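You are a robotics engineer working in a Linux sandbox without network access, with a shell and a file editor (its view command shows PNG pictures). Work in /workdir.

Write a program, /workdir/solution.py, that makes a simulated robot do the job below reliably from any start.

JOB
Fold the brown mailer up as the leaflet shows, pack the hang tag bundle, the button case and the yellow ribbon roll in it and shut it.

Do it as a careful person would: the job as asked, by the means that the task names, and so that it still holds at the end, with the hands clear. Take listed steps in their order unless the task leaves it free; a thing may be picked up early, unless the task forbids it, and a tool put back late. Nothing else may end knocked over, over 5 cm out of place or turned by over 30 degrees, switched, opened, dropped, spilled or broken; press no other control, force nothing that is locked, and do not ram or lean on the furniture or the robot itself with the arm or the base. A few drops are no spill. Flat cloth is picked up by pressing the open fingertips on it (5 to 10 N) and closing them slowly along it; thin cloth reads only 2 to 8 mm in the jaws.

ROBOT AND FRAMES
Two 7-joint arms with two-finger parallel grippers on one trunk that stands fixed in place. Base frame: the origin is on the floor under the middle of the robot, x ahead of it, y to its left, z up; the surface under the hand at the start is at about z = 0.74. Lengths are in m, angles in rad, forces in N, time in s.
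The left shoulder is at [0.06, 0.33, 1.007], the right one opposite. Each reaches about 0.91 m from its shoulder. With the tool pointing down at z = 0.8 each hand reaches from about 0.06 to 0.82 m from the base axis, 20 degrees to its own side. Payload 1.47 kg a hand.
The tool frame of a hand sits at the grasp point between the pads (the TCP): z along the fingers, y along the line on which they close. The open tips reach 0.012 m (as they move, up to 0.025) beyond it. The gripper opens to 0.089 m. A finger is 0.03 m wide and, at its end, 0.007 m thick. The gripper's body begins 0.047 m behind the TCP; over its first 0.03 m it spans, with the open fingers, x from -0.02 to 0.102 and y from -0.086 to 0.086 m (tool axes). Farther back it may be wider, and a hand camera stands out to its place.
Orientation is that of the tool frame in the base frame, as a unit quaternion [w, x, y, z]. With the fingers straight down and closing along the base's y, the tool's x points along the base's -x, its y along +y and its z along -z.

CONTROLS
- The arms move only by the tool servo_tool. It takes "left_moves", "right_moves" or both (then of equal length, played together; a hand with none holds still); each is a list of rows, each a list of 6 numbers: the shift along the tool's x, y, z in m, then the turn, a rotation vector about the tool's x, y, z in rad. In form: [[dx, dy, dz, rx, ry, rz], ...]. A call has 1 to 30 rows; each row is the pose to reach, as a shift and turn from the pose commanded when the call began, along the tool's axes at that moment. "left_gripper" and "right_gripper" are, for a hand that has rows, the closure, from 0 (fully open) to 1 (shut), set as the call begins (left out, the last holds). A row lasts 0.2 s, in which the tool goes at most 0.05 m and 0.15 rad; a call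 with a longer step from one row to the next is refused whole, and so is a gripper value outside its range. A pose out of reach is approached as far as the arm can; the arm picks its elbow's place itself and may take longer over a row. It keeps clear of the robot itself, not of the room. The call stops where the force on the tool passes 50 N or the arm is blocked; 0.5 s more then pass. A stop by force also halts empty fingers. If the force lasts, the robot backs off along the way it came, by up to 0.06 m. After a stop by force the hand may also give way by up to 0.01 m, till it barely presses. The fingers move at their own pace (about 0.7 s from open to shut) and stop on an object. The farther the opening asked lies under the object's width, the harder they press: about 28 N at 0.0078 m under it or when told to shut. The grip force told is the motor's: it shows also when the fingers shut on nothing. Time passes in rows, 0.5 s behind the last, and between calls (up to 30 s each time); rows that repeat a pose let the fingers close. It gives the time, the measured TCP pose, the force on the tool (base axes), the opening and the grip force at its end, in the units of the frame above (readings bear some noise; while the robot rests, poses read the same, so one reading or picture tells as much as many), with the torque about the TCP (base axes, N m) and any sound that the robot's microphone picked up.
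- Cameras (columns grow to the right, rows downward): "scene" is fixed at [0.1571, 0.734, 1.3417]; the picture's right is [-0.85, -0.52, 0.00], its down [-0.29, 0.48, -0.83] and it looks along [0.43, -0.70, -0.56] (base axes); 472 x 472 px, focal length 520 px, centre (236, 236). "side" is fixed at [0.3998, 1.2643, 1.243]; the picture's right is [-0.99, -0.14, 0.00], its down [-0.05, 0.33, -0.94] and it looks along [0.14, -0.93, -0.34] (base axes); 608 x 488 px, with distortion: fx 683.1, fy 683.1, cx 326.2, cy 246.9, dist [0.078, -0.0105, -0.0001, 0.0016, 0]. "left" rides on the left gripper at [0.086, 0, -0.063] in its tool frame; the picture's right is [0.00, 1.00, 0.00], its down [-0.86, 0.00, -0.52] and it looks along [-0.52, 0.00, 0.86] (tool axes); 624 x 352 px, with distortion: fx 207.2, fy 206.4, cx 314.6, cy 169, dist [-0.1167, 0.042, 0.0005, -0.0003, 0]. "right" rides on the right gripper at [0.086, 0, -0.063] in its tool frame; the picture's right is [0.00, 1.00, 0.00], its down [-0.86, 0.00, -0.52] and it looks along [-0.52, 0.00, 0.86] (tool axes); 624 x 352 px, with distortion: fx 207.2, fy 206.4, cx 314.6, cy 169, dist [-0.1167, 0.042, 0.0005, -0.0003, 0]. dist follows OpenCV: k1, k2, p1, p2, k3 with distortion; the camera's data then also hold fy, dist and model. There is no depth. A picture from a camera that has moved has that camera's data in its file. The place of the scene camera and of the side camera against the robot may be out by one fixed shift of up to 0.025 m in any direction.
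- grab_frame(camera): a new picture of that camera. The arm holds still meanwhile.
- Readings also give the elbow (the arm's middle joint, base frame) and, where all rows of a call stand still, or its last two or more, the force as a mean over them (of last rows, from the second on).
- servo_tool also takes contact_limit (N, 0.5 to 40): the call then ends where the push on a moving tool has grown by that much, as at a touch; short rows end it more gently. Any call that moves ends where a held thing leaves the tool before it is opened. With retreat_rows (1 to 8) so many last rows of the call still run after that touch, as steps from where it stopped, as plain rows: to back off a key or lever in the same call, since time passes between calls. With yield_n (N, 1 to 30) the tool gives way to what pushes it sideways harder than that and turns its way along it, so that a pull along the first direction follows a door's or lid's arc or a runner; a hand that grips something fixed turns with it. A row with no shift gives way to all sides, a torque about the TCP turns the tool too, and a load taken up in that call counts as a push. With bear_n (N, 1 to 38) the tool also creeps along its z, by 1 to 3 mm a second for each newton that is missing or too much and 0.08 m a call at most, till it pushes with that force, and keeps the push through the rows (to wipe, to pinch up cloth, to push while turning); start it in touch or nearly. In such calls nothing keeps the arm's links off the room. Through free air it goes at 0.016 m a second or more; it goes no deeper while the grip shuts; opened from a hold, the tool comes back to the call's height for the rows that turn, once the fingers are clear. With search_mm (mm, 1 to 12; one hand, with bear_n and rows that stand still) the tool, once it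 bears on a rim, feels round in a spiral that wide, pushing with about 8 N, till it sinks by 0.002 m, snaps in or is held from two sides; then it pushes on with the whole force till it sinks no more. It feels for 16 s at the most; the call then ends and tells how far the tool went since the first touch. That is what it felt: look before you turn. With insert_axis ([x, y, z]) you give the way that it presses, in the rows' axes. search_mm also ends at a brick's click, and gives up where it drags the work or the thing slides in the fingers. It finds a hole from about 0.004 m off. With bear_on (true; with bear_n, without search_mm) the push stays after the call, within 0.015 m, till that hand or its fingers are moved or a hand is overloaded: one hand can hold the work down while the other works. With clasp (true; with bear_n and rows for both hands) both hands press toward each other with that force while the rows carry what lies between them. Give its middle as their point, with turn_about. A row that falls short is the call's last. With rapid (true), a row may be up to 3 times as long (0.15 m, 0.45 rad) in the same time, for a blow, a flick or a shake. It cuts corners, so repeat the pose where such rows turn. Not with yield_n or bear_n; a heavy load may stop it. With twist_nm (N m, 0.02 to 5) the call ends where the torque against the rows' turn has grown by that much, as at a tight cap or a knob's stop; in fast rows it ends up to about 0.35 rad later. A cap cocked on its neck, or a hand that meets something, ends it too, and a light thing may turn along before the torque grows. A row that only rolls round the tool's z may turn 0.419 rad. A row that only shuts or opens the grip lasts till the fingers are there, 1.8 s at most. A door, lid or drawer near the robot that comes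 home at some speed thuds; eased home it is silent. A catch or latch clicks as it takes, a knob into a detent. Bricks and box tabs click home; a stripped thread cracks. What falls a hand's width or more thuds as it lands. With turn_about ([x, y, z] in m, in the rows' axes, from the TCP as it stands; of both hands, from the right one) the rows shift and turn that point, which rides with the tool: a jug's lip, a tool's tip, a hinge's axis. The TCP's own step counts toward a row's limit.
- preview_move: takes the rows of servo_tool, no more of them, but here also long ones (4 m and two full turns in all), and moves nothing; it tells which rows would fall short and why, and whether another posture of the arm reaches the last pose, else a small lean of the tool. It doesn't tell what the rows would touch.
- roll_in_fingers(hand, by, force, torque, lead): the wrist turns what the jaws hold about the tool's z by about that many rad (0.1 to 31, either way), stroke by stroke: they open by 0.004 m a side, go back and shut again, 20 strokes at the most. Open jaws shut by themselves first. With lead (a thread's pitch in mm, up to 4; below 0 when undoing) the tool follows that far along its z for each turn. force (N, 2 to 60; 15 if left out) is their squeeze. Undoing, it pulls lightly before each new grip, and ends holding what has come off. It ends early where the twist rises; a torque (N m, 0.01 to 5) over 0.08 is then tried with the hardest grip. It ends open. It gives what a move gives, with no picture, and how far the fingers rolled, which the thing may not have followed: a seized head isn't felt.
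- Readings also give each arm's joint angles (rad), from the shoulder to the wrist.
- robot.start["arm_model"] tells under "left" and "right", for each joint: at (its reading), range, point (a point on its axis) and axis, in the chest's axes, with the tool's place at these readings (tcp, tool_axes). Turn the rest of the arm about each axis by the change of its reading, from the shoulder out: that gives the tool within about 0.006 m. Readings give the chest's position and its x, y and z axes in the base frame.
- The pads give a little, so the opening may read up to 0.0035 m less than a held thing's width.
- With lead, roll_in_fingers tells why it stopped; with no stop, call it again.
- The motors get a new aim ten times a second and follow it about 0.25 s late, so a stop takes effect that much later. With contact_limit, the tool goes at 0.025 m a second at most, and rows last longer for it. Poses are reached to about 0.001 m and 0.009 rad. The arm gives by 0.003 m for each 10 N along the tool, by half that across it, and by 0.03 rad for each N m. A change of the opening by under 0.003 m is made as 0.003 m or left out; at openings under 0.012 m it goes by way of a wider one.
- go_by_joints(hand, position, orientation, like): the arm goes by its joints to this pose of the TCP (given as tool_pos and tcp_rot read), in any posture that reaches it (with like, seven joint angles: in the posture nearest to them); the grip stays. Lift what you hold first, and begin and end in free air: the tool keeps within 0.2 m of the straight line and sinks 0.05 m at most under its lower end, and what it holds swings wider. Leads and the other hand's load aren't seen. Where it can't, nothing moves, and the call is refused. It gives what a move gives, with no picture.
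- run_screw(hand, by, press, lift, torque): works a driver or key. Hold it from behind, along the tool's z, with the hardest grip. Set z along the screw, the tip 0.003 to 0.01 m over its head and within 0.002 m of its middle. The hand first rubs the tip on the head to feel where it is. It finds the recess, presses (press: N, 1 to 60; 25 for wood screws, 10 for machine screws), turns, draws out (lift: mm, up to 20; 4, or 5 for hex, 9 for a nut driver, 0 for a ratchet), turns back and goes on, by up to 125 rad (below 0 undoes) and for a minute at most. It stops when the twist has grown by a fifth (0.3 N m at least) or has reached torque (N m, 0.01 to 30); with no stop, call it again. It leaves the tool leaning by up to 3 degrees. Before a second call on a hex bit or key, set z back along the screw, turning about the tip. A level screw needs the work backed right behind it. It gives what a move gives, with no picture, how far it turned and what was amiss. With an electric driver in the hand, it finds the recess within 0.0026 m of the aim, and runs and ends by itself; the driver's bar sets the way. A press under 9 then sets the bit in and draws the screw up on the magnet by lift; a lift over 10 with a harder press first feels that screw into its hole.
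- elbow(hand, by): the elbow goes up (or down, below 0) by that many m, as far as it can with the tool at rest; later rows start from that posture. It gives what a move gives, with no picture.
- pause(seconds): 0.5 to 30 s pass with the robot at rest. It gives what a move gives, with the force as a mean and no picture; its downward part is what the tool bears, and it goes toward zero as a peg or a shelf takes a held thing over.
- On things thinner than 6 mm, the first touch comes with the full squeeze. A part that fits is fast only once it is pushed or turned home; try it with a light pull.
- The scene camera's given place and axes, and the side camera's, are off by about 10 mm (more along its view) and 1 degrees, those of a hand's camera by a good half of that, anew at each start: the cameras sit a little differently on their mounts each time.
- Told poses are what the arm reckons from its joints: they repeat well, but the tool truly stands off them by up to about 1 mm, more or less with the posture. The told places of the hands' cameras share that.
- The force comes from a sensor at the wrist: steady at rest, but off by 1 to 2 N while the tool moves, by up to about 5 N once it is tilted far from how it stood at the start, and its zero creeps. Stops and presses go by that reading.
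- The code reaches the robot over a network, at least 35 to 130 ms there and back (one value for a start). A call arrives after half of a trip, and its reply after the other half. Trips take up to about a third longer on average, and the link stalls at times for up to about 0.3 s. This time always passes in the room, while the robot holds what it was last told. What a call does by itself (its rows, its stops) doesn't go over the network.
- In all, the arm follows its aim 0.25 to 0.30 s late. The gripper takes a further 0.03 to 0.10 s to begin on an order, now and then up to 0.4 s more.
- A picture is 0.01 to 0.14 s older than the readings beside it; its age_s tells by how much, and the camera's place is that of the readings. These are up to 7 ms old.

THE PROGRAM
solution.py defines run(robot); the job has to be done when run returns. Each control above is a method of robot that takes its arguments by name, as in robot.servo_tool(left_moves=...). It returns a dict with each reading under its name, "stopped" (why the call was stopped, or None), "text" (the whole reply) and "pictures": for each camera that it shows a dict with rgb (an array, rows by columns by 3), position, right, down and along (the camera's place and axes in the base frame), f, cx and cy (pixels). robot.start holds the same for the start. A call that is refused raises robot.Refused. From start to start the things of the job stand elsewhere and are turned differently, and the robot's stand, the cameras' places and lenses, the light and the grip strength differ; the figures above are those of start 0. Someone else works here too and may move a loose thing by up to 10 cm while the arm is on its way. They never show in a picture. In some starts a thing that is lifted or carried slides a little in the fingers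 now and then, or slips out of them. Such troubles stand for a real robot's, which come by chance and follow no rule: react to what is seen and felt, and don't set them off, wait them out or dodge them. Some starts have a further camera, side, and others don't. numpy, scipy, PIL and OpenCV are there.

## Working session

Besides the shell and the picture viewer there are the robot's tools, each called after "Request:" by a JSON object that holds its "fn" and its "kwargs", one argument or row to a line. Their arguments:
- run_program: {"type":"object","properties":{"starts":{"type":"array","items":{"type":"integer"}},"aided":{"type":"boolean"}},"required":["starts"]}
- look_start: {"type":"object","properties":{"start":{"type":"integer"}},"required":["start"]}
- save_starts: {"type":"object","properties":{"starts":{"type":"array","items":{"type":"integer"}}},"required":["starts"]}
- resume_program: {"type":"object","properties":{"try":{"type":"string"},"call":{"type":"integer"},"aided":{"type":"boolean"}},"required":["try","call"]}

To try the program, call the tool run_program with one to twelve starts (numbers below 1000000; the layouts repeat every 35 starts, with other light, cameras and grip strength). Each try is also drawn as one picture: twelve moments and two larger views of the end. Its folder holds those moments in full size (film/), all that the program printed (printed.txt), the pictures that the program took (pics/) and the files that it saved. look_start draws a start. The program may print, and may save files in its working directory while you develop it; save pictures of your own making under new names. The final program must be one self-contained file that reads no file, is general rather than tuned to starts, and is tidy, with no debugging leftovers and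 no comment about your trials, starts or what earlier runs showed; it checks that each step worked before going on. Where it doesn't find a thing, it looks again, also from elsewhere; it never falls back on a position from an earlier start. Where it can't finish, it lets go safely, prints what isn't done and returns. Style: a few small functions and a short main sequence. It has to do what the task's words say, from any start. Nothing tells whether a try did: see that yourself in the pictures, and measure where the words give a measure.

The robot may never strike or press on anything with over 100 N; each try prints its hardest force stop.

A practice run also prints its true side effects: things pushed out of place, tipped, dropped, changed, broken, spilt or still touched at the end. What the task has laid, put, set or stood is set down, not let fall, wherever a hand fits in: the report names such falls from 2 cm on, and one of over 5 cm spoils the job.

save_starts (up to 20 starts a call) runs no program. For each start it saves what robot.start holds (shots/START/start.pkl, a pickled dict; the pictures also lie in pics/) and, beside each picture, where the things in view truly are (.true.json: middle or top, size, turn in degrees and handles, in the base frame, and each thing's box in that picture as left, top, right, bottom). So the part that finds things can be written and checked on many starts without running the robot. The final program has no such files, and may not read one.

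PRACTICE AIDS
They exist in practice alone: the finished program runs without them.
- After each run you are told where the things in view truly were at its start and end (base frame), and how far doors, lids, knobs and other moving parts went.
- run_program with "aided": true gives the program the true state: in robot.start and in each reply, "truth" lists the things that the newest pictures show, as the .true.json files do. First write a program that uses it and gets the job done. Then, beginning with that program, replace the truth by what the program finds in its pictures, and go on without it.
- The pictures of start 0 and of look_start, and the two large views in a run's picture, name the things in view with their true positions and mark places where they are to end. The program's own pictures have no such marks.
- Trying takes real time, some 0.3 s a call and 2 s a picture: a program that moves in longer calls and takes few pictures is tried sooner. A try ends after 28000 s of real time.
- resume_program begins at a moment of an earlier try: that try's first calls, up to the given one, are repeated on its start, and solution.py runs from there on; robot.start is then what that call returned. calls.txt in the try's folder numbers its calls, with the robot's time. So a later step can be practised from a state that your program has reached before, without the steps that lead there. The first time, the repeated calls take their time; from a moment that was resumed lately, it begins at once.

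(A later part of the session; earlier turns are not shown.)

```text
truly, at the end (base frame, m): brown mailer middle [0.514, 0.024, 0.741], turned -89.0 degrees; hang tag bundle middle [0.511, 0.022, 0.751], turned -179.0 degrees; brown mailer inside top [0.518, 0.024, 0.743], turned -89.0 degrees; button case middle [0.526, 0.023, 0.767], turned -178.0 degrees; yellow ribbon roll middle [0.517, 0.022, 0.784], turned -117.0 degrees; brown mailer left wall top middle [0.512, 0.114, 0.804], turned to 94.9 degrees (shut 90.0, open 0.0); brown mailer right wall top middle [0.516, -0.066, 0.804], turned to 90.6 degrees (shut 90.0, open 0.0); brown mailer left lid wing middle [0.513, 0.106, 0.78], turned to 88.0 degrees (shut 90.0, open 0.0); brown mailer right lid wing middle [0.516, -0.059, 0.78], turned to 89.0 degrees (shut 90.0, open 0.0); brown mailer lid middle [0.515, 0.024, 0.803], turned to 90.0 degrees (shut 90.0, open 0.0); brown mailer left outer wall middle [0.512, 0.117, 0.773], turned to 89.6 degrees (shut 90.0, open 0.0); brown mailer right outer wall middle [0.516, -0.07, 0.773], turned to 89.6 degrees (shut 90.0, open 0.0); brown mailer left inner wall middle [0.512, 0.111, 0.773], turned to 85.4 degrees (shut 90.0, open 0.0); brown mailer right inner wall middle [0.516, -0.063, 0.773], turned to 88.8 degrees (shut 90.0, open 0.0); brown mailer left front ear middle [0.479, 0.113, 0.772], turned to 89.5 degrees (shut 90.0, open 0.0); brown mailer left back ear middle [0.544, 0.114, 0.771], turned to 89.5 degrees (shut 90.0, open 0.0)
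truly, parts that move: brown mailer left back ear turns from 90 (shut) to 0 (open) degrees: 0 at the start, -1.2 to 148.8 on the way, 89.5 at the end; brown mailer left lid wing turns from 90 (shut) to 0 (open) degrees: 0 at the start, -0.1 to 93.5 on the way, 88 at the end; brown mailer left outer wall turns from 90 (shut) to 0 (open) degrees: -0 at the start, -0.1 to 90.4 on the way, 89.6 at the end; brown mailer left wall top turns from 90 (shut) to 0 (open) degrees: 0 at the start, -0.4 to 99.4 on the way, 94.9 at the end; brown mailer left inner wall turns from 90 (shut) to 0 (open) degrees: 0 at the start, 0 to 108.2 on the way, 85.4 at the end; brown mailer back wall turns from 90 (shut) to 0 (open) degrees: -0 at the start, -0.7 to 91.6 on the way, 91.1 at the end; brown mailer lid turns from 90 (shut) to 0 (open) degrees: -0 at the start, -13.1 to 90 on the way, 90 at the end; brown mailer right front ear turns from 90 (shut) to 0 (open) degrees: -0 at the start, -6.7 to 143 on the way, 89.5 at the end
The mailer is folded, packed and shut.

start 2581: the program ran to its end; ended at 964 s after 398 calls; force stops 0; side effects: none; picture: runs/084_start2581/film.png
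truly, at the start (base frame, m): brown mailer middle [0.595, 0.131, 0.741], turned -81.0 degrees; hang tag bundle middle [0.807, -0.036, 0.748], turned 131.0 degrees; brown mailer inside top [0.599, 0.132, 0.743], turned -81.0 degrees; button case middle [0.539, 0.463, 0.748], turned -161.0 degrees; yellow ribbon roll middle [0.586, -0.235, 0.748], turned -123.0 degrees; brown mailer right front ear middle [0.526, 0.002, 0.741], turned to -0.0 degrees (shut 90.0, open 0.0); brown mailer right inner wall middle [0.626, -0.06, 0.741], turned to 0.0 degrees (shut 90.0, open 0.0); brown mailer left inner wall middle [0.564, 0.323, 0.741], turned to 0.0 degrees (shut 90.0, open 0.0); brown mailer right wall top middle [0.621, -0.027, 0.741], turned to 0.0 degrees (shut 90.0, open 0.0); brown mailer left wall top middle [0.57, 0.289, 0.741], turned to 0.0 degrees (shut 90.0, open 0.0); brown mailer right outer wall middle [0.615, 0.008, 0.741], turned to -0.0 degrees (shut 90.0, open 0.0); brown mailer left front ear middle [0.489, 0.232, 0.741], turned to -0.0 degrees (shut 90.0, open 0.0); brown mailer left outer wall middle [0.575, 0.255, 0.741], turned to -0.0 degrees (shut 90.0, open 0.0); brown mailer front wall middle [0.506, 0.117, 0.741], turned to 0.0 degrees (shut 90.0, open 0.0); brown mailer left back ear middle [0.665, 0.26, 0.741], turned to 0.0 degrees (shut 90.0, open 0.0); brown mailer right back ear middle [0.702, 0.031, 0.741], turned to 0.0 degrees (shut 90.0, open 0.0)
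truly, at the end (base frame, m): brown mailer middle [0.504, 0.022, 0.741], turned -88.0 degrees; hang tag bundle middle [0.514, 0.02, 0.751], turned 2.0 degrees; brown mailer inside top [0.508, 0.022, 0.743], turned -88.0 degrees; button case middle [0.515, 0.021, 0.767], turned 2.0 degrees; yellow ribbon roll middle [0.508, 0.022, 0.784], turned -32.0 degrees; brown mailer left wall top middle [0.501, 0.112, 0.804], turned to 94.8 degrees (shut 90.0, open 0.0); brown mailer right wall top middle [0.507, -0.068, 0.804], turned to 94.8 degrees (shut 90.0, open 0.0); brown mailer left lid wing middle [0.502, 0.105, 0.78], turned to 88.0 degrees (shut 90.0, open 0.0); brown mailer right lid wing middle [0.507, -0.061, 0.78], turned to 88.0 degrees (shut 90.0, open 0.0); brown mailer lid middle [0.504, 0.022, 0.803], turned to 90.2 degrees (shut 90.0, open 0.0); brown mailer left outer wall middle [0.501, 0.116, 0.773], turned to 89.6 degrees (shut 90.0, open 0.0); brown mailer right outer wall middle [0.507, -0.071, 0.773], turned to 89.6 degrees (shut 90.0, open 0.0); brown mailer left inner wall middle [0.501, 0.109, 0.773], turned to 85.5 degrees (shut 90.0, open 0.0); brown mailer right inner wall middle [0.507, -0.065, 0.773], turned to 85.5 degrees (shut 90.0, open 0.0); brown mailer right front ear middle [0.474, -0.069, 0.772], turned to 89.5 degrees (shut 90.0, open 0.0); brown mailer left back ear middle [0.533, 0.113, 0.771], turned to 89.5 degrees (shut 90.0, open 0.0)
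truly, parts that move: brown mailer right front ear turns from 90 (shut) to 0 (open) degrees: -0 at the start, -4.1 to 147.4 on the way, 89.5 at the end; brown mailer right inner wall turns from 90 (shut) to 0 (open) degrees: 0 at the start, 0 to 109.9 on the way, 85.5 at the end; brown mailer left inner wall turns from 90 (shut) to 0 (open) degrees: 0 at the start, 0 to 110.1 on the way, 85.5 at the end; brown mailer right wall top turns from 90 (shut) to 0 (open) degrees: 0 at the start, -0.5 to 94.9 on the way, 94.8 at the end; brown mailer left wall top turns from 90 (shut) to 0 (open) degrees: 0 at the start, -0.4 to 99.6 on the way, 94.8 at the end; brown mailer right outer wall turns from 90 (shut) to 0 (open) degrees: -0 at the start, -0 to 90.4 on the way, 89.6 at the end; brown mailer left front ear turns from 90 (shut) to 0 (open) degrees: -0 at the start, -4.1 to 150.6 on the way, 89.5 at the end; brown mailer left outer wall turns from 90 (shut) to 0 (open) degrees: -0 at the start, -0.1 to 90.4 on the way, 89.6 at the end
The mailer is folded, packed and shut.

start 2618: the program ran to its end; ended at 982 s after 419 calls; force stops 0; side effects: none; picture: runs/084_start2618/film.png
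truly, at the start (base frame, m): brown mailer middle [0.556, -0.072, 0.741], turned -45.0 degrees; hang tag bundle middle [0.487, -0.356, 0.748], turned 11.0 degrees; brown mailer inside top [0.559, -0.069, 0.743], turned -45.0 degrees; button case middle [0.468, 0.19, 0.748], turned -143.0 degrees; yellow ribbon roll middle [0.638, -0.352, 0.748], turned -34.0 degrees; brown mailer left inner wall middle [0.42, 0.066, 0.741], turned to 0.0 degrees (shut 90.0, open 0.0); brown mailer left wall top middle [0.444, 0.042, 0.741], turned to 0.0 degrees (shut 90.0, open 0.0); brown mailer left outer wall middle [0.468, 0.017, 0.741], turned to -0.0 degrees (shut 90.0, open 0.0); brown mailer left front ear middle [0.411, -0.052, 0.741], turned to -0.0 degrees (shut 90.0, open 0.0); brown mailer left back ear middle [0.538, 0.073, 0.741], turned to 0.0 degrees (shut 90.0, open 0.0); brown mailer front wall middle [0.492, -0.135, 0.741], turned to 0.0 degrees (shut 90.0, open 0.0); brown mailer right front ear middle [0.574, -0.217, 0.741], turned to -0.0 degrees (shut 90.0, open 0.0); brown mailer left lid wing middle [0.61, 0.13, 0.741], turned to 0.0 degrees (shut 90.0, open 0.0); brown mailer back wall middle [0.621, -0.008, 0.741], turned to -0.0 degrees (shut 90.0, open 0.0); brown mailer right outer wall middle [0.644, -0.161, 0.741], turned to -0.0 degrees (shut 90.0, open 0.0); brown mailer right wall top middle [0.669, -0.186, 0.741], turned to 0.0 degrees (shut 90.0, open 0.0)
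truly, at the end (base frame, m): brown mailer middle [0.515, 0.021, 0.741], turned -91.0 degrees; hang tag bundle middle [0.516, 0.021, 0.751], turned 179.0 degrees; brown mailer inside top [0.519, 0.021, 0.743], turned -91.0 degrees; button case middle [0.526, 0.02, 0.767], turned -1.0 degrees; yellow ribbon roll middle [0.519, 0.02, 0.784], turned 54.0 degrees; brown mailer left wall top middle [0.517, 0.111, 0.804], turned to 94.9 degrees (shut 90.0, open 0.0); brown mailer right wall top middle [0.512, -0.069, 0.804], turned to 92.3 degrees (shut 90.0, open 0.0); brown mailer left lid wing middle [0.517, 0.104, 0.78], turned to 88.0 degrees (shut 90.0, open 0.0); brown mailer right lid wing middle [0.513, -0.061, 0.779], turned to 89.0 degrees (shut 90.0, open 0.0); brown mailer lid middle [0.515, 0.021, 0.803], turned to 90.5 degrees (shut 90.0, open 0.0); brown mailer left outer wall middle [0.517, 0.114, 0.773], turned to 89.6 degrees (shut 90.0, open 0.0); brown mailer right outer wall middle [0.512, -0.073, 0.773], turned to 89.6 degrees (shut 90.0, open 0.0); brown mailer left inner wall middle [0.517, 0.108, 0.773], turned to 85.5 degrees (shut 90.0, open 0.0); brown mailer right inner wall middle [0.512, -0.065, 0.773], turned to 87.0 degrees (shut 90.0, open 0.0); brown mailer left front ear middle [0.484, 0.112, 0.772], turned to 89.5 degrees (shut 90.0, open 0.0); brown mailer left back ear middle [0.549, 0.11, 0.771], turned to 89.5 degrees (shut 90.0, open 0.0)
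truly, parts that move: brown mailer left inner wall turns from 90 (shut) to 0 (open) degrees: 0 at the start, 0 to 108.5 on the way, 85.5 at the end; brown mailer left wall top turns from 90 (shut) to 0 (open) degrees: 0 at the start, -0.4 to 99.4 on the way, 94.9 at the end; brown mailer left outer wall turns from 90 (shut) to 0 (open) degrees: -0 at the start, -0.3 to 90.4 on the way, 89.6 at the end; brown mailer left front ear turns from 90 (shut) to 0 (open) degrees: -0 at the start, -6.8 to 147.5 on the way, 89.5 at the end; brown mailer left back ear turns from 90 (shut) to 0 (open) degrees: 0 at the start, -1.2 to 148.2 on the way, 89.5 at the end; brown mailer front wall turns from 90 (shut) to 0 (open) degrees: 0 at the start, 0 to 138.1 on the way, 89.2 at the end; brown mailer right front ear turns from 90 (shut) to 0 (open) degrees: -0 at the start, -6.8 to 146.2 on the way, 89.5 at the end; brown mailer left lid wing turns from 90 (shut) to 0 (open) degrees: 0 at the start, -0.1 to 93.3 on the way, 88 at the end
The mailer is folded, packed and shut.

start 2655: the program ran to its end; ended at 976 s after 408 calls; force stops 0; side effects: none; picture: runs/084_start2655/film.png
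truly, at the start (base frame, m): brown mailer middle [0.563, -0.113, 0.741], turned -69.0 degrees; hang tag bundle middle [0.449, -0.359, 0.748], turned -114.0 degrees; brown mailer inside top [0.567, -0.111, 0.743], turned -69.0 degrees; button case middle [0.568, 0.331, 0.748], turned -14.0 degrees; yellow ribbon roll middle [0.595, -0.448, 0.748], turned 97.0 degrees; brown mailer left inner wall middle [0.495, 0.069, 0.741], turned to 0.0 degrees (shut 90.0, open 0.0); brown mailer left front ear middle [0.439, -0.036, 0.741], turned to -0.0 degrees (shut 90.0, open 0.0); brown mailer right front ear middle [0.52, -0.253, 0.741], turned to -0.0 degrees (shut 90.0, open 0.0); brown mailer front wall middle [0.478, -0.145, 0.741], turned to 0.0 degrees (shut 90.0, open 0.0); brown mailer left wall top middle [0.507, 0.037, 0.741], turned to 0.0 degrees (shut 90.0, open 0.0); brown mailer left outer wall middle [0.519, 0.004, 0.741], turned to -0.0 degrees (shut 90.0, open 0.0); brown mailer right outer wall middle [0.607, -0.23, 0.741], turned to -0.0 degrees (shut 90.0, open 0.0); brown mailer right wall top middle [0.619, -0.263, 0.741], turned to 0.0 degrees (shut 90.0, open 0.0); brown mailer left back ear middle [0.605, 0.027, 0.741], turned to 0.0 degrees (shut 90.0, open 0.0); brown mailer right inner wall middle [0.631, -0.295, 0.741], turned to 0.0 degrees (shut 90.0, open 0.0); brown mailer right back ear middle [0.687, -0.19, 0.741], turned to 0.0 degrees (shut 90.0, open 0.0)
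truly, at the end (base frame, m): brown mailer middle [0.504, 0.027, 0.741], turned -88.0 degrees; hang tag bundle middle [0.512, 0.028, 0.751], turned 2.0 degrees; brown mailer inside top [0.508, 0.027, 0.743], turned -88.0 degrees; button case middle [0.511, 0.028, 0.767], turned -178.0 degrees; yellow ribbon roll middle [0.505, 0.027, 0.784], turned -175.0 degrees; brown mailer right wall top middle [0.506, -0.063, 0.804], turned to 92.1 degrees (shut 90.0, open 0.0); brown mailer left wall top middle [0.501, 0.117, 0.804], turned to 94.7 degrees (shut 90.0, open 0.0); brown mailer right lid wing middle [0.506, -0.055, 0.779], turned to 89.0 degrees (shut 90.0, open 0.0); brown mailer left lid wing middle [0.502, 0.11, 0.779], turned to 88.2 degrees (shut 90.0, open 0.0); brown mailer lid middle [0.504, 0.027, 0.803], turned to 90.7 degrees (shut 90.0, open 0.0); brown mailer right outer wall middle [0.506, -0.066, 0.773], turned to 89.6 degrees (shut 90.0, open 0.0); brown mailer left outer wall middle [0.501, 0.121, 0.773], turned to 89.6 degrees (shut 90.0, open 0.0); brown mailer right inner wall middle [0.506, -0.059, 0.773], turned to 87.2 degrees (shut 90.0, open 0.0); brown mailer left inner wall middle [0.501, 0.114, 0.773], turned to 85.4 degrees (shut 90.0, open 0.0); brown mailer right front ear middle [0.473, -0.064, 0.772], turned to 89.5 degrees (shut 90.0, open 0.0); brown mailer left front ear middle [0.468, 0.116, 0.772], turned to 89.5 degrees (shut 90.0, open 0.0)
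truly, parts that move: brown mailer left inner wall turns from 90 (shut) to 0 (open) degrees: 0 at the start, 0 to 107.8 on the way, 85.4 at the end; brown mailer left front ear turns from 90 (shut) to 0 (open) degrees: -0 at the start, -5.8 to 144.7 on the way, 89.5 at the end; brown mailer right front ear turns from 90 (shut) to 0 (open) degrees: -0 at the start, -5.8 to 146.3 on the way, 89.5 at the end; brown mailer front wall turns from 90 (shut) to 0 (open) degrees: 0 at the start, 0 to 137.6 on the way, 89.2 at the end; brown mailer left wall top turns from 90 (shut) to 0 (open) degrees: 0 at the start, -0.4 to 99.4 on the way, 94.7 at the end; brown mailer left outer wall turns from 90 (shut) to 0 (open) degrees: -0 at the start, -0.1 to 90.4 on the way, 89.6 at the end; brown mailer right outer wall turns from 90 (shut) to 0 (open) degrees: -0 at the start, -0 to 90.4 on the way, 89.6 at the end; brown mailer right wall top turns from 90 (shut) to 0 (open) degrees: 0 at the start, -0.6 to 95 on the way, 92.1 at the end
The mailer is folded, packed and shut.

start 2692: the program ran to its end; ended at 985 s after 429 calls; force stops 0; side effects: none; picture: runs/084_start2692/film.png
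truly, at the start (base frame, m): brown mailer middle [0.578, -0.11, 0.741], turned -106.0 degrees; hang tag bundle middle [0.726, -0.415, 0.748], turned -76.0 degrees; brown mailer inside top [0.582, -0.111, 0.743], turned -106.0 degrees; button case middle [0.648, 0.261, 0.748], turned 130.0 degrees; yellow ribbon roll middle [0.83, -0.357, 0.748], turned 139.0 degrees; brown mailer right inner wall middle [0.523, -0.296, 0.741], turned to 0.0 degrees (shut 90.0, open 0.0); brown mailer right wall top middle [0.533, -0.263, 0.741], turned to 0.0 degrees (shut 90.0, open 0.0); brown mailer right outer wall middle [0.543, -0.229, 0.741], turned to -0.0 degrees (shut 90.0, open 0.0); brown mailer right back ear middle [0.631, -0.246, 0.741], turned to 0.0 degrees (shut 90.0, open 0.0); brown mailer right front ear middle [0.46, -0.196, 0.741], turned to -0.0 degrees (shut 90.0, open 0.0); brown mailer right lid wing middle [0.721, -0.262, 0.741], turned to 0.0 degrees (shut 90.0, open 0.0); brown mailer back wall middle [0.665, -0.135, 0.741], turned to -0.0 degrees (shut 90.0, open 0.0); brown mailer left front ear middle [0.526, 0.027, 0.741], turned to -0.0 degrees (shut 90.0, open 0.0); brown mailer front wall middle [0.492, -0.084, 0.741], turned to 0.0 degrees (shut 90.0, open 0.0); brown mailer lid middle [0.75, -0.161, 0.741], turned to -0.0 degrees (shut 90.0, open 0.0); brown mailer left outer wall middle [0.614, 0.01, 0.741], turned to -0.0 degrees (shut 90.0, open 0.0)
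truly, at the end (base frame, m): brown mailer middle [0.556, 0.025, 0.741], turned -88.0 degrees; hang tag bundle middle [0.563, 0.026, 0.751], turned 3.0 degrees; brown mailer inside top [0.56, 0.025, 0.743], turned -88.0 degrees; button case middle [0.563, 0.026, 0.767], turned 3.0 degrees; yellow ribbon roll middle [0.559, 0.026, 0.784], turned -143.0 degrees; brown mailer right wall top middle [0.559, -0.065, 0.804], turned to 90.7 degrees (shut 90.0, open 0.0); brown mailer left wall top middle [0.554, 0.115, 0.804], turned to 94.8 degrees (shut 90.0, open 0.0); brown mailer left lid wing middle [0.554, 0.108, 0.78], turned to 88.0 degrees (shut 90.0, open 0.0); brown mailer right lid wing middle [0.559, -0.057, 0.78], turned to 89.0 degrees (shut 90.0, open 0.0); brown mailer lid middle [0.557, 0.025, 0.803], turned to 90.3 degrees (shut 90.0, open 0.0); brown mailer left outer wall middle [0.554, 0.119, 0.773], turned to 89.6 degrees (shut 90.0, open 0.0); brown mailer right outer wall middle [0.559, -0.068, 0.773], turned to 89.6 degrees (shut 90.0, open 0.0); brown mailer right inner wall middle [0.559, -0.061, 0.773], turned to 88.7 degrees (shut 90.0, open 0.0); brown mailer left inner wall middle [0.554, 0.112, 0.773], turned to 85.4 degrees (shut 90.0, open 0.0); brown mailer right front ear middle [0.526, -0.066, 0.772], turned to 89.5 degrees (shut 90.0, open 0.0); brown mailer left back ear middle [0.586, 0.116, 0.771], turned to 89.5 degrees (shut 90.0, open 0.0)
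truly, parts that move: brown mailer right inner wall turns from 90 (shut) to 0 (open) degrees: 0 at the start, 0 to 109.9 on the way, 88.7 at the end; brown mailer right wall top turns from 90 (shut) to 0 (open) degrees: 0 at the start, -0.4 to 92.8 on the way, 90.7 at the end; brown mailer right outer wall turns from 90 (shut) to 0 (open) degrees: -0 at the start, -0 to 90.5 on the way, 89.6 at the end; brown mailer right back ear turns from 90 (shut) to 0 (open) degrees: 0 at the start, -3.6 to 148.6 on the way, 89.5 at the end; brown mailer right front ear turns from 90 (shut) to 0 (open) degrees: -0 at the start, -4.6 to 151.8 on the way, 89.5 at the end; brown mailer right lid wing turns from 90 (shut) to 0 (open) degrees: 0 at the start, -0.5 to 92.3 on the way, 89 at the end; brown mailer back wall turns from 90 (shut) to 0 (open) degrees: -0 at the start, -0.5 to 92 on the way, 91.2 at the end; brown mailer left front ear turns from 90 (shut) to 0 (open) degrees: -0 at the start, -4.6 to 152.5 on the way, 89.5 at the end
The mailer is folded, packed and shut.

start 2729: the program ran to its end; ended at 1011 s after 420 calls; force stops 0; side effects: none; picture: runs/084_start2729/film.png
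truly, at the start (base frame, m): brown mailer middle [0.488, 0.146, 0.741], turned -61.0 degrees; hang tag bundle middle [0.746, -0.066, 0.748], turned 4.0 degrees; brown mailer inside top [0.492, 0.148, 0.743], turned -61.0 degrees; button case middle [0.572, 0.506, 0.748], turned 13.0 degrees; yellow ribbon roll middle [0.589, -0.179, 0.748], turned -105.0 degrees; brown mailer left wall top middle [0.411, 0.286, 0.741], turned to 0.0 degrees (shut 90.0, open 0.0); brown mailer left outer wall middle [0.428, 0.255, 0.741], turned to -0.0 degrees (shut 90.0, open 0.0); brown mailer left inner wall middle [0.394, 0.316, 0.741], turned to 0.0 degrees (shut 90.0, open 0.0); brown mailer left front ear middle [0.354, 0.204, 0.741], turned to -0.0 degrees (shut 90.0, open 0.0); brown mailer right front ear middle [0.467, 0.001, 0.741], turned to -0.0 degrees (shut 90.0, open 0.0); brown mailer left back ear middle [0.51, 0.291, 0.741], turned to 0.0 degrees (shut 90.0, open 0.0); brown mailer front wall middle [0.409, 0.102, 0.741], turned to 0.0 degrees (shut 90.0, open 0.0); brown mailer right wall top middle [0.566, 0.006, 0.741], turned to 0.0 degrees (shut 90.0, open 0.0); brown mailer right outer wall middle [0.549, 0.036, 0.741], turned to -0.0 degrees (shut 90.0, open 0.0); brown mailer right inner wall middle [0.582, -0.024, 0.741], turned to 0.0 degrees (shut 90.0, open 0.0); brown mailer back wall middle [0.568, 0.19, 0.741], turned to -0.0 degrees (shut 90.0, open 0.0)
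truly, at the end (base frame, m): brown mailer middle [0.511, 0.021, 0.741], turned -91.0 degrees; hang tag bundle middle [0.509, 0.02, 0.751], turned 179.0 degrees; brown mailer inside top [0.515, 0.021, 0.743], turned -91.0 degrees; button case middle [0.523, 0.02, 0.767], turned 179.0 degrees; yellow ribbon roll middle [0.513, 0.021, 0.784], turned -16.0 degrees; brown mailer left wall top middle [0.513, 0.112, 0.804], turned to 93.7 degrees (shut 90.0, open 0.0); brown mailer right wall top middle [0.509, -0.069, 0.804], turned to 92.3 degrees (shut 90.0, open 0.0); brown mailer left lid wing middle [0.513, 0.104, 0.78], turned to 89.0 degrees (shut 90.0, open 0.0); brown mailer right lid wing middle [0.51, -0.061, 0.78], turned to 89.0 degrees (shut 90.0, open 0.0); brown mailer lid middle [0.511, 0.021, 0.803], turned to 90.3 degrees (shut 90.0, open 0.0); brown mailer left outer wall middle [0.513, 0.115, 0.773], turned to 89.6 degrees (shut 90.0, open 0.0); brown mailer right outer wall middle [0.509, -0.072, 0.773], turned to 89.6 degrees (shut 90.0, open 0.0); brown mailer left inner wall middle [0.513, 0.108, 0.773], turned to 85.7 degrees (shut 90.0, open 0.0); brown mailer right inner wall middle [0.509, -0.065, 0.773], turned to 87.1 degrees (shut 90.0, open 0.0); brown mailer left front ear middle [0.48, 0.112, 0.772], turned to 89.5 degrees (shut 90.0, open 0.0); brown mailer left back ear middle [0.545, 0.111, 0.771], turned to 89.5 degrees (shut 90.0, open 0.0)
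truly, parts that move: brown mailer left wall top turns from 90 (shut) to 0 (open) degrees: 0 at the start, -0.5 to 99.5 on the way, 93.7 at the end; brown mailer left outer wall turns from 90 (shut) to 0 (open) degrees: -0 at the start, -0.1 to 90.4 on the way, 89.6 at the end; brown mailer left inner wall turns from 90 (shut) to 0 (open) degrees: 0 at the start, 0 to 110.5 on the way, 85.7 at the end; brown mailer left front ear turns from 90 (shut) to 0 (open) degrees: -0 at the start, -5.6 to 154.1 on the way, 89.5 at the end; brown mailer right front ear turns from 90 (shut) to 0 (open) degrees: -0 at the start, -5.6 to 144.4 on the way, 89.5 at the end; brown mailer left back ear turns from 90 (shut) to 0 (open) degrees: 0 at the start, -1.2 to 147.2 on the way, 89.5 at the end; brown mailer front wall turns from 90 (shut) to 0 (open) degrees: 0 at the start, 0 to 137.5 on the way, 89.2 at the end; brown mailer right wall top turns from 90 (shut) to 0 (open) degrees: 0 at the start, -0.5 to 95.3 on the way, 92.3 at the end
The mailer is folded, packed and shut.

start 2766: the program ran to its end; ended at 1009 s after 442 calls; force stops 0; side effects: none; picture: runs/084_start2766/film.png
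truly, at the start (base frame, m): brown mailer middle [0.49, 0.096, 0.741], turned -88.0 degrees; hang tag bundle middle [0.676, -0.1, 0.748], turned -88.0 degrees; brown mailer inside top [0.494, 0.096, 0.743], turned -88.0 degrees; button case middle [0.618, 0.485, 0.748], turned 126.0 degrees; yellow ribbon roll middle [0.568, -0.155, 0.748], turned 45.0 degrees; brown mailer left wall top middle [0.485, 0.255, 0.741], turned to 0.0 degrees (shut 90.0, open 0.0); brown mailer left inner wall middle [0.484, 0.29, 0.741], turned to 0.0 degrees (shut 90.0, open 0.0); brown mailer left outer wall middle [0.486, 0.221, 0.741], turned to -0.0 degrees (shut 90.0, open 0.0); brown mailer left front ear middle [0.397, 0.209, 0.741], turned to -0.0 degrees (shut 90.0, open 0.0); brown mailer left back ear middle [0.576, 0.214, 0.741], turned to 0.0 degrees (shut 90.0, open 0.0); brown mailer right inner wall middle [0.496, -0.098, 0.741], turned to 0.0 degrees (shut 90.0, open 0.0); brown mailer right wall top middle [0.495, -0.064, 0.741], turned to 0.0 degrees (shut 90.0, open 0.0); brown mailer right outer wall middle [0.494, -0.029, 0.741], turned to -0.0 degrees (shut 90.0, open 0.0); brown mailer right front ear middle [0.404, -0.023, 0.741], turned to -0.0 degrees (shut 90.0, open 0.0); brown mailer front wall middle [0.4, 0.093, 0.741], turned to 0.0 degrees (shut 90.0, open 0.0); brown mailer back wall middle [0.581, 0.098, 0.741], turned to -0.0 degrees (shut 90.0, open 0.0)
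truly, at the end (base frame, m): brown mailer middle [0.51, 0.022, 0.741], turned -90.0 degrees; hang tag bundle middle [0.519, 0.022, 0.751], turned 4.0 degrees; brown mailer inside top [0.514, 0.022, 0.743], turned -90.0 degrees; button case middle [0.522, 0.021, 0.767], turned 2.0 degrees; yellow ribbon roll middle [0.512, 0.022, 0.784], turned 132.0 degrees; brown mailer right wall top middle [0.511, -0.068, 0.804], turned to 92.2 degrees (shut 90.0, open 0.0); brown mailer left wall top middle [0.51, 0.112, 0.804], turned to 94.9 degrees (shut 90.0, open 0.0); brown mailer left lid wing middle [0.51, 0.105, 0.78], turned to 88.0 degrees (shut 90.0, open 0.0); brown mailer right lid wing middle [0.511, -0.06, 0.779], turned to 89.0 degrees (shut 90.0, open 0.0); brown mailer lid middle [0.511, 0.022, 0.803], turned to 90.4 degrees (shut 90.0, open 0.0); brown mailer right outer wall middle [0.511, -0.071, 0.773], turned to 89.6 degrees (shut 90.0, open 0.0); brown mailer left outer wall middle [0.51, 0.116, 0.773], turned to 89.6 degrees (shut 90.0, open 0.0); brown mailer right inner wall middle [0.511, -0.064, 0.773], turned to 87.1 degrees (shut 90.0, open 0.0); brown mailer left inner wall middle [0.51, 0.109, 0.773], turned to 85.5 degrees (shut 90.0, open 0.0); brown mailer right front ear middle [0.478, -0.068, 0.772], turned to 89.5 degrees (shut 90.0, open 0.0); brown mailer left front ear middle [0.477, 0.112, 0.772], turned to 89.5 degrees (shut 90.0, open 0.0)
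truly, parts that move: brown mailer left wall top turns from 90 (shut) to 0 (open) degrees: 0 at the start, -0.4 to 99.5 on the way, 94.9 at the end; brown mailer left inner wall turns from 90 (shut) to 0 (open) degrees: 0 at the start, 0 to 109.7 on the way, 85.5 at the end; brown mailer left outer wall turns from 90 (shut) to 0 (open) degrees: -0 at the start, -0.1 to 90.4 on the way, 89.6 at the end; brown mailer left front ear turns from 90 (shut) to 0 (open) degrees: -0 at the start, -5.8 to 149.3 on the way, 89.5 at the end; brown mailer left back ear turns from 90 (shut) to 0 (open) degrees: 0 at the start, -1.1 to 150.3 on the way, 89.5 at the end; brown mailer right inner wall turns from 90 (shut) to 0 (open) degrees: 0 at the start, 0 to 109.2 on the way, 87.1 at the end; brown mailer right wall top turns from 90 (shut) to 0 (open) degrees: 0 at the start, -0.5 to 97 on the way, 92.2 at the end; brown mailer right outer wall turns from 90 (shut) to 0 (open) degrees: -0 at the start, -0 to 90.4 on the way, 89.6 at the end
The mailer is folded, packed and shut.
```

```bash
cd /workdir; cat tools/gaps.py; python3 tools/gaps.py 084; ls runs/084_start2359 runs/084_start2359/film; cat runs/084_start*/printed.txt | sort | uniq -c
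```

```text
"""seq.py RUN: time between looks, p = single picture"""
import glob,sys
for d in sorted(glob.glob(f'/workdir/runs/{sys.argv[1]}*')):
    L=[l.split() for l in open(d+'/calls.txt')]
    s='';i=0;last=0;out=[]
    while i<len(L):
        if L[i][3]=='grab_frame':
            if i+1<len(L) and L[i+1][3]=='grab_frame':
                t=float(L[i][1]); out.append(f'{s}[{t-last:.0f}'+(f'@{i+2}' if sys.argv[2:] else '')+']'); s=''; last=t; i+=1
            else: s+='p'
        i+=1
    print(d.split('start')[1],' '.join(out))
2359 [3] [16] ppppppppp[102] [28] [35] [41] [43] [47] [17] [59] [60] [109] [36] [78] pp[44] pp[43] pp[43] [5] [38] [78] [52]
2396 [3] [13] ppppppp[56] [27] [36] [42] [44] [50] [16] [62] [63] [115] [35] [86] [18] pp[48] pp[46] pp[48] [7] [40] [78] [52]
2433 [3] [12] ppppppppp[103] [31] [36] [42] [44] [48] [18] [61] [63] [89] [36] [83] pp[48] pp[47] pp[48] [7] [41] [83] [55]
2470 [3] [16] pppppp[71] [26] [22] [36] [43] [44] [48] [17] [64] [65] [88] [35] [84] pp[48] pp[46] pp[48] [7] [40] [83] [55]
2507 [9] [13] pppppp[78] [29] [34] [33] [36] [42] [44] [49] [17] [62] [61] [86] [37] [81] pp[47] pp[47] pp[45] [5] [39] [82] [54]
2544 [4] [15] ppppppppp[103] [25] [35] [41] [46] [49] [18] [62] [63] [112] [36] [83] pp[46] pp[46] pp[44] [6] [38] [84] [52]
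2581 [8] [13] pppppp[81] [28] [35] [42] [43] [49] [16] [61] [62] [92] [37] [83] pp[45] pp[47] pp[45] [6] [38] [81] [53]
2618 [3] [13] ppppppppppp[115] [30] [35] [41] [43] [48] [17] [60] [60] [85] [33] [81] pp[45] pp[47] pp[46] [6] [42] [80] [51]
2655 [3] [12] pppppp[65] [29] [36] [44] [44] [48] [17] [63] [62] [89] [36] [80] pp[24] pp[44] pp[48] pp[48] [6] [41] [83] [53]
2692 [4] [13] pppppppppppppp[110] [28] [35] [41] [43] [47] [17] [60] [61] [108] [35] [76] pp[44] pp[46] pp[43] [5] [38] [80] [51]
2729 [3] [15] pppppp[72] [28] [36] [42] [46] [50] [17] [61] [65] [88] [37] [81] pp[46] pp[41] pppp[59] pp[44] [5] [39] [82] [54]
2766 [3] [14] ppppppppp[112] [24] [35] [41] [43] [46] [16] [61] [59] [81] [35] [81] pp[43] pp[40] pppp[57] pp[43] [5] [38] [79] [53]
runs/084_start2359:
calls.txt
film
film.png
pics
printed.txt
solution.py

runs/084_start2359/film:
00_0s.png
01_43s.png
02_79s.png
03_120s.png
04_173s.png
05_249s.png
06_312s.png
07_437s.png
08_601s.png
09_741s.png
10_871s.png
11_977s.png
     12 The mailer is folded, packed and shut.
```

View /workdir/runs/084_start2359/film.png

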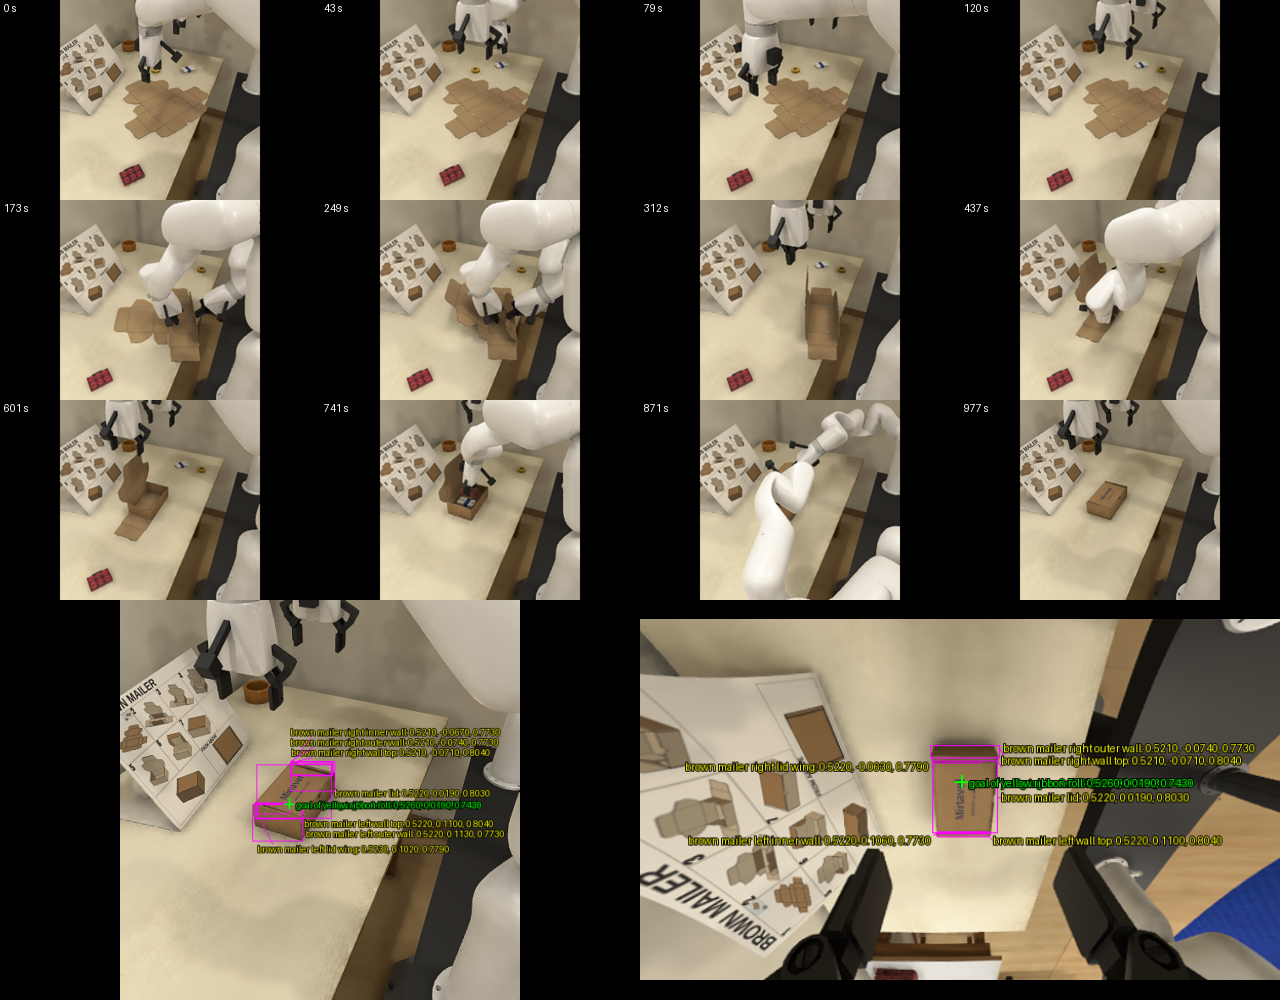

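```bash
cd /workdir; python3 - <<'E'
import glob,cv2,numpy as np
rows=[];ims=[]
for d in sorted(glob.glob('runs/084_start*')):
    f=sorted(glob.glob(d+'/film/*.png'))[-1]
    im=cv2.imread(f); im=cv2.resize(im,(400,400))
    cv2.putText(im,d[-4:],(5,390),0,0.8,(0,0,255),2); ims.append(im)
cv2.imwrite('view/ends084.png',np.vstack([np.hstack(ims[i:i+4]) for i in (0,4,8)]))
E
ls runs/084_start2359/pics | grep png | tail -20; head -3 runs/084_start2359/calls.txt; python3 tools/gaps.py 076; python3 tools/gaps.py 084 x
```

```text
346_right.png
348_right.png
363_left.png
364_right.png
367_left.png
369_left.png
383_left.png
384_right.png
387_right.png
389_right.png
403_left.png
404_right.png
406_left.png
407_right.png
423_left.png
424_right.png
457_left.png
458_right.png
476_left.png
477_right.png
1 1.4 s go_by_joints
2 3.4 s go_by_joints
3 3.4 s grab_frame
1506 [3] [13] pppppp[70] [24] [35] [40] [43] [46] [16] [61] [60] [87] [36] [116] [57] [56]
1543 [3] [12] pppppppppppp[129] [29] [36] [42] [44] [49] [16] [60] [61] [86] [34] [82] pp[45] pp[45] pp[45] [6] [40] [82] [52]
1580 [3] [14] ppppppppp[98] [23] [35] [40] [43] [47] [18] [61] [61] [85] [33] [82] pp[36] ppp[47] pp[32] pppp[50] pp[44] [6] [38] [78] [51]
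1617 [3] [14] pppppp[58] [31] [35] [42] [45] [47] [17] [60] [63] [83] [33] [80] pp[42] pp[44] pp[24] pp[44] [5] [38] [76] [51]
1654 [8] [11] ppppppppp[102] [31] [31] [36] [42] [45] [46] [16] [58] [61] [116] [33] [84] pp[44] pp[46] pp[44] [6] [40] [82] [51]
1691 [3] [11] ppppppppp[83] [33] [31] [23] [35] [43] [43] [49] [17] [59] [62] [87] [32] [79] pp[38] pppppp[68] pp[46] pp[46] [6] [40] [79] [51]
1728 [3] [10] ppppppppp[94] [32] [37] [35] [41] [43] [49] [19] [63] [61] [91] [33] [84] pp[38] ppp[52] pp[46] pp[46] [6] [40] [80] [52]
1765 [3] [14] pppppppppppp[149] [25] [35] [42] [45] [47] [18] [61] [61] [87] [34] [80] pp[43] pp[39] pppp[59] pp[44] [5] [41] [79] [51]
1802 [9] [14] pppppp[74] [32] [35] [42] [43] [47] [17] [60] [60] [91] [36] [77] pp[45] pp[45] pp[44] [6] [40] [78] [51]
1839 [4] [14] ppppppppp[105] [33] [35] [44] [43] [47] [17] [62] [62] [89] [33] [82] pp[44] pp[45] pp[45] [5] [38] [79] [54]
1876 [3] [14] pppppppp[89] [34] [28] [36] [42] [45] [49] [17] [62] [62] [86] [35] [84] pp[46] pp[47] pp[46] [6] [40] [83] [52]
1913 [3] [13] ppppppppp[107] [28] [34] [41] [43] [49] [18] [60] [59] [86] [36] [80] pp[43] pp[44] pp[46] [6] [39] [78] [51]
2359 [3@4] [16@10] ppppppppp[102@62] [28@75] [35@89] [41@106] [43@122] [47@139] [17@148] [59@171] [60@194] [109@245] [36@260] [78@295] pp[44@315] pp[43@334] pp[43@353] [5@356] [38@372] [78@404] [52@422]
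2396 [3@4] [13@8] ppppppp[56@41] [27@53] [36@67] [42@84] [44@100] [50@117] [16@126] [62@149] [63@172] [115@223] [35@237] [86@272] [18@282] pp[48@303] pp[46@323] pp[48@343] [7@347] [40@363] [78@395] [52@413]
2433 [3@4] [12@8] ppppppppp[103@60] [31@74] [36@88] [42@105] [44@121] [48@138] [18@147] [61@170] [63@193] [89@230] [36@244] [83@279] pp[48@301] pp[47@321] pp[48@342] [7@346] [41@362] [83@394] [55@412]
2470 [3@4] [16@10] pppppp[71@46] [26@57] [22@68] [36@82] [43@99] [44@115] [48@132] [17@141] [64@164] [65@187] [88@224] [35@238] [84@273] pp[48@294] pp[46@314] pp[48@334] [7@338] [40@354] [83@386] [55@404]
2507 [9@4] [13@9] pppppp[78@49] [29@60] [34@72] [33@86] [36@100] [42@117] [44@133] [49@150] [17@159] [62@182] [61@205] [86@242] [37@257] [81@292] pp[47@313] pp[47@333] pp[45@352] [5@355] [39@370] [82@402] [54@420]
2544 [4@4] [15@10] ppppppppp[103@64] [25@76] [35@90] [41@107] [46@123] [49@140] [18@149] [62@172] [63@195] [112@246] [36@261] [83@297] pp[46@318] pp[46@338] pp[44@357] [6@360] [38@375] [84@408] [52@426]
2581 [8@4] [13@9] pppppp[81@48] [28@60] [35@74] [42@91] [43@107] [49@124] [16@133] [61@156] [62@179] [92@218] [37@233] [83@269] pp[45@289] pp[47@309] pp[45@329] [6@333] [38@348] [81@380] [53@398]
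2618 [3@4] [13@9] ppppppppppp[115@68] [30@82] [35@96] [41@113] [43@129] [48@146] [17@155] [60@178] [60@201] [85@238] [33@252] [81@287] pp[45@308] pp[47@328] pp[46@349] [6@353] [42@369] [80@401] [51@419]
2655 [3@4] [12@8] pppppp[65@43] [29@57] [36@71] [44@88] [44@104] [48@122] [17@131] [63@154] [62@177] [89@214] [36@229] [80@264] pp[24@276] pp[44@295] pp[48@316] pp[48@337] [6@341] [41@357] [83@390] [53@408]
2692 [4@4] [13@8] pppppppppppppp[110@72] [28@84] [35@98] [41@115] [43@131] [47@148] [17@157] [60@180] [61@203] [108@253] [35@267] [76@302] pp[44@322] pp[46@342] pp[43@361] [5@364] [38@379] [80@411] [51@429]
2729 [3@4] [15@10] pppppp[72@45] [28@58] [36@72] [42@89] [46@105] [50@123] [17@132] [61@155] [65@178] [88@215] [37@230] [81@265] pp[46@285] pp[41@303] pppp[59@333] pp[44@352] [5@355] [39@370] [82@402] [54@420]
2766 [3@4] [14@10] ppppppppp[112@68] [24@79] [35@93] [41@110] [43@126] [46@144] [16@153] [61@176] [59@199] [81@235] [35@249] [81@285] pp[43@305] pp[40@324] pppp[57@354] pp[43@373] [5@376] [38@391] [79@424] [53@442]
```

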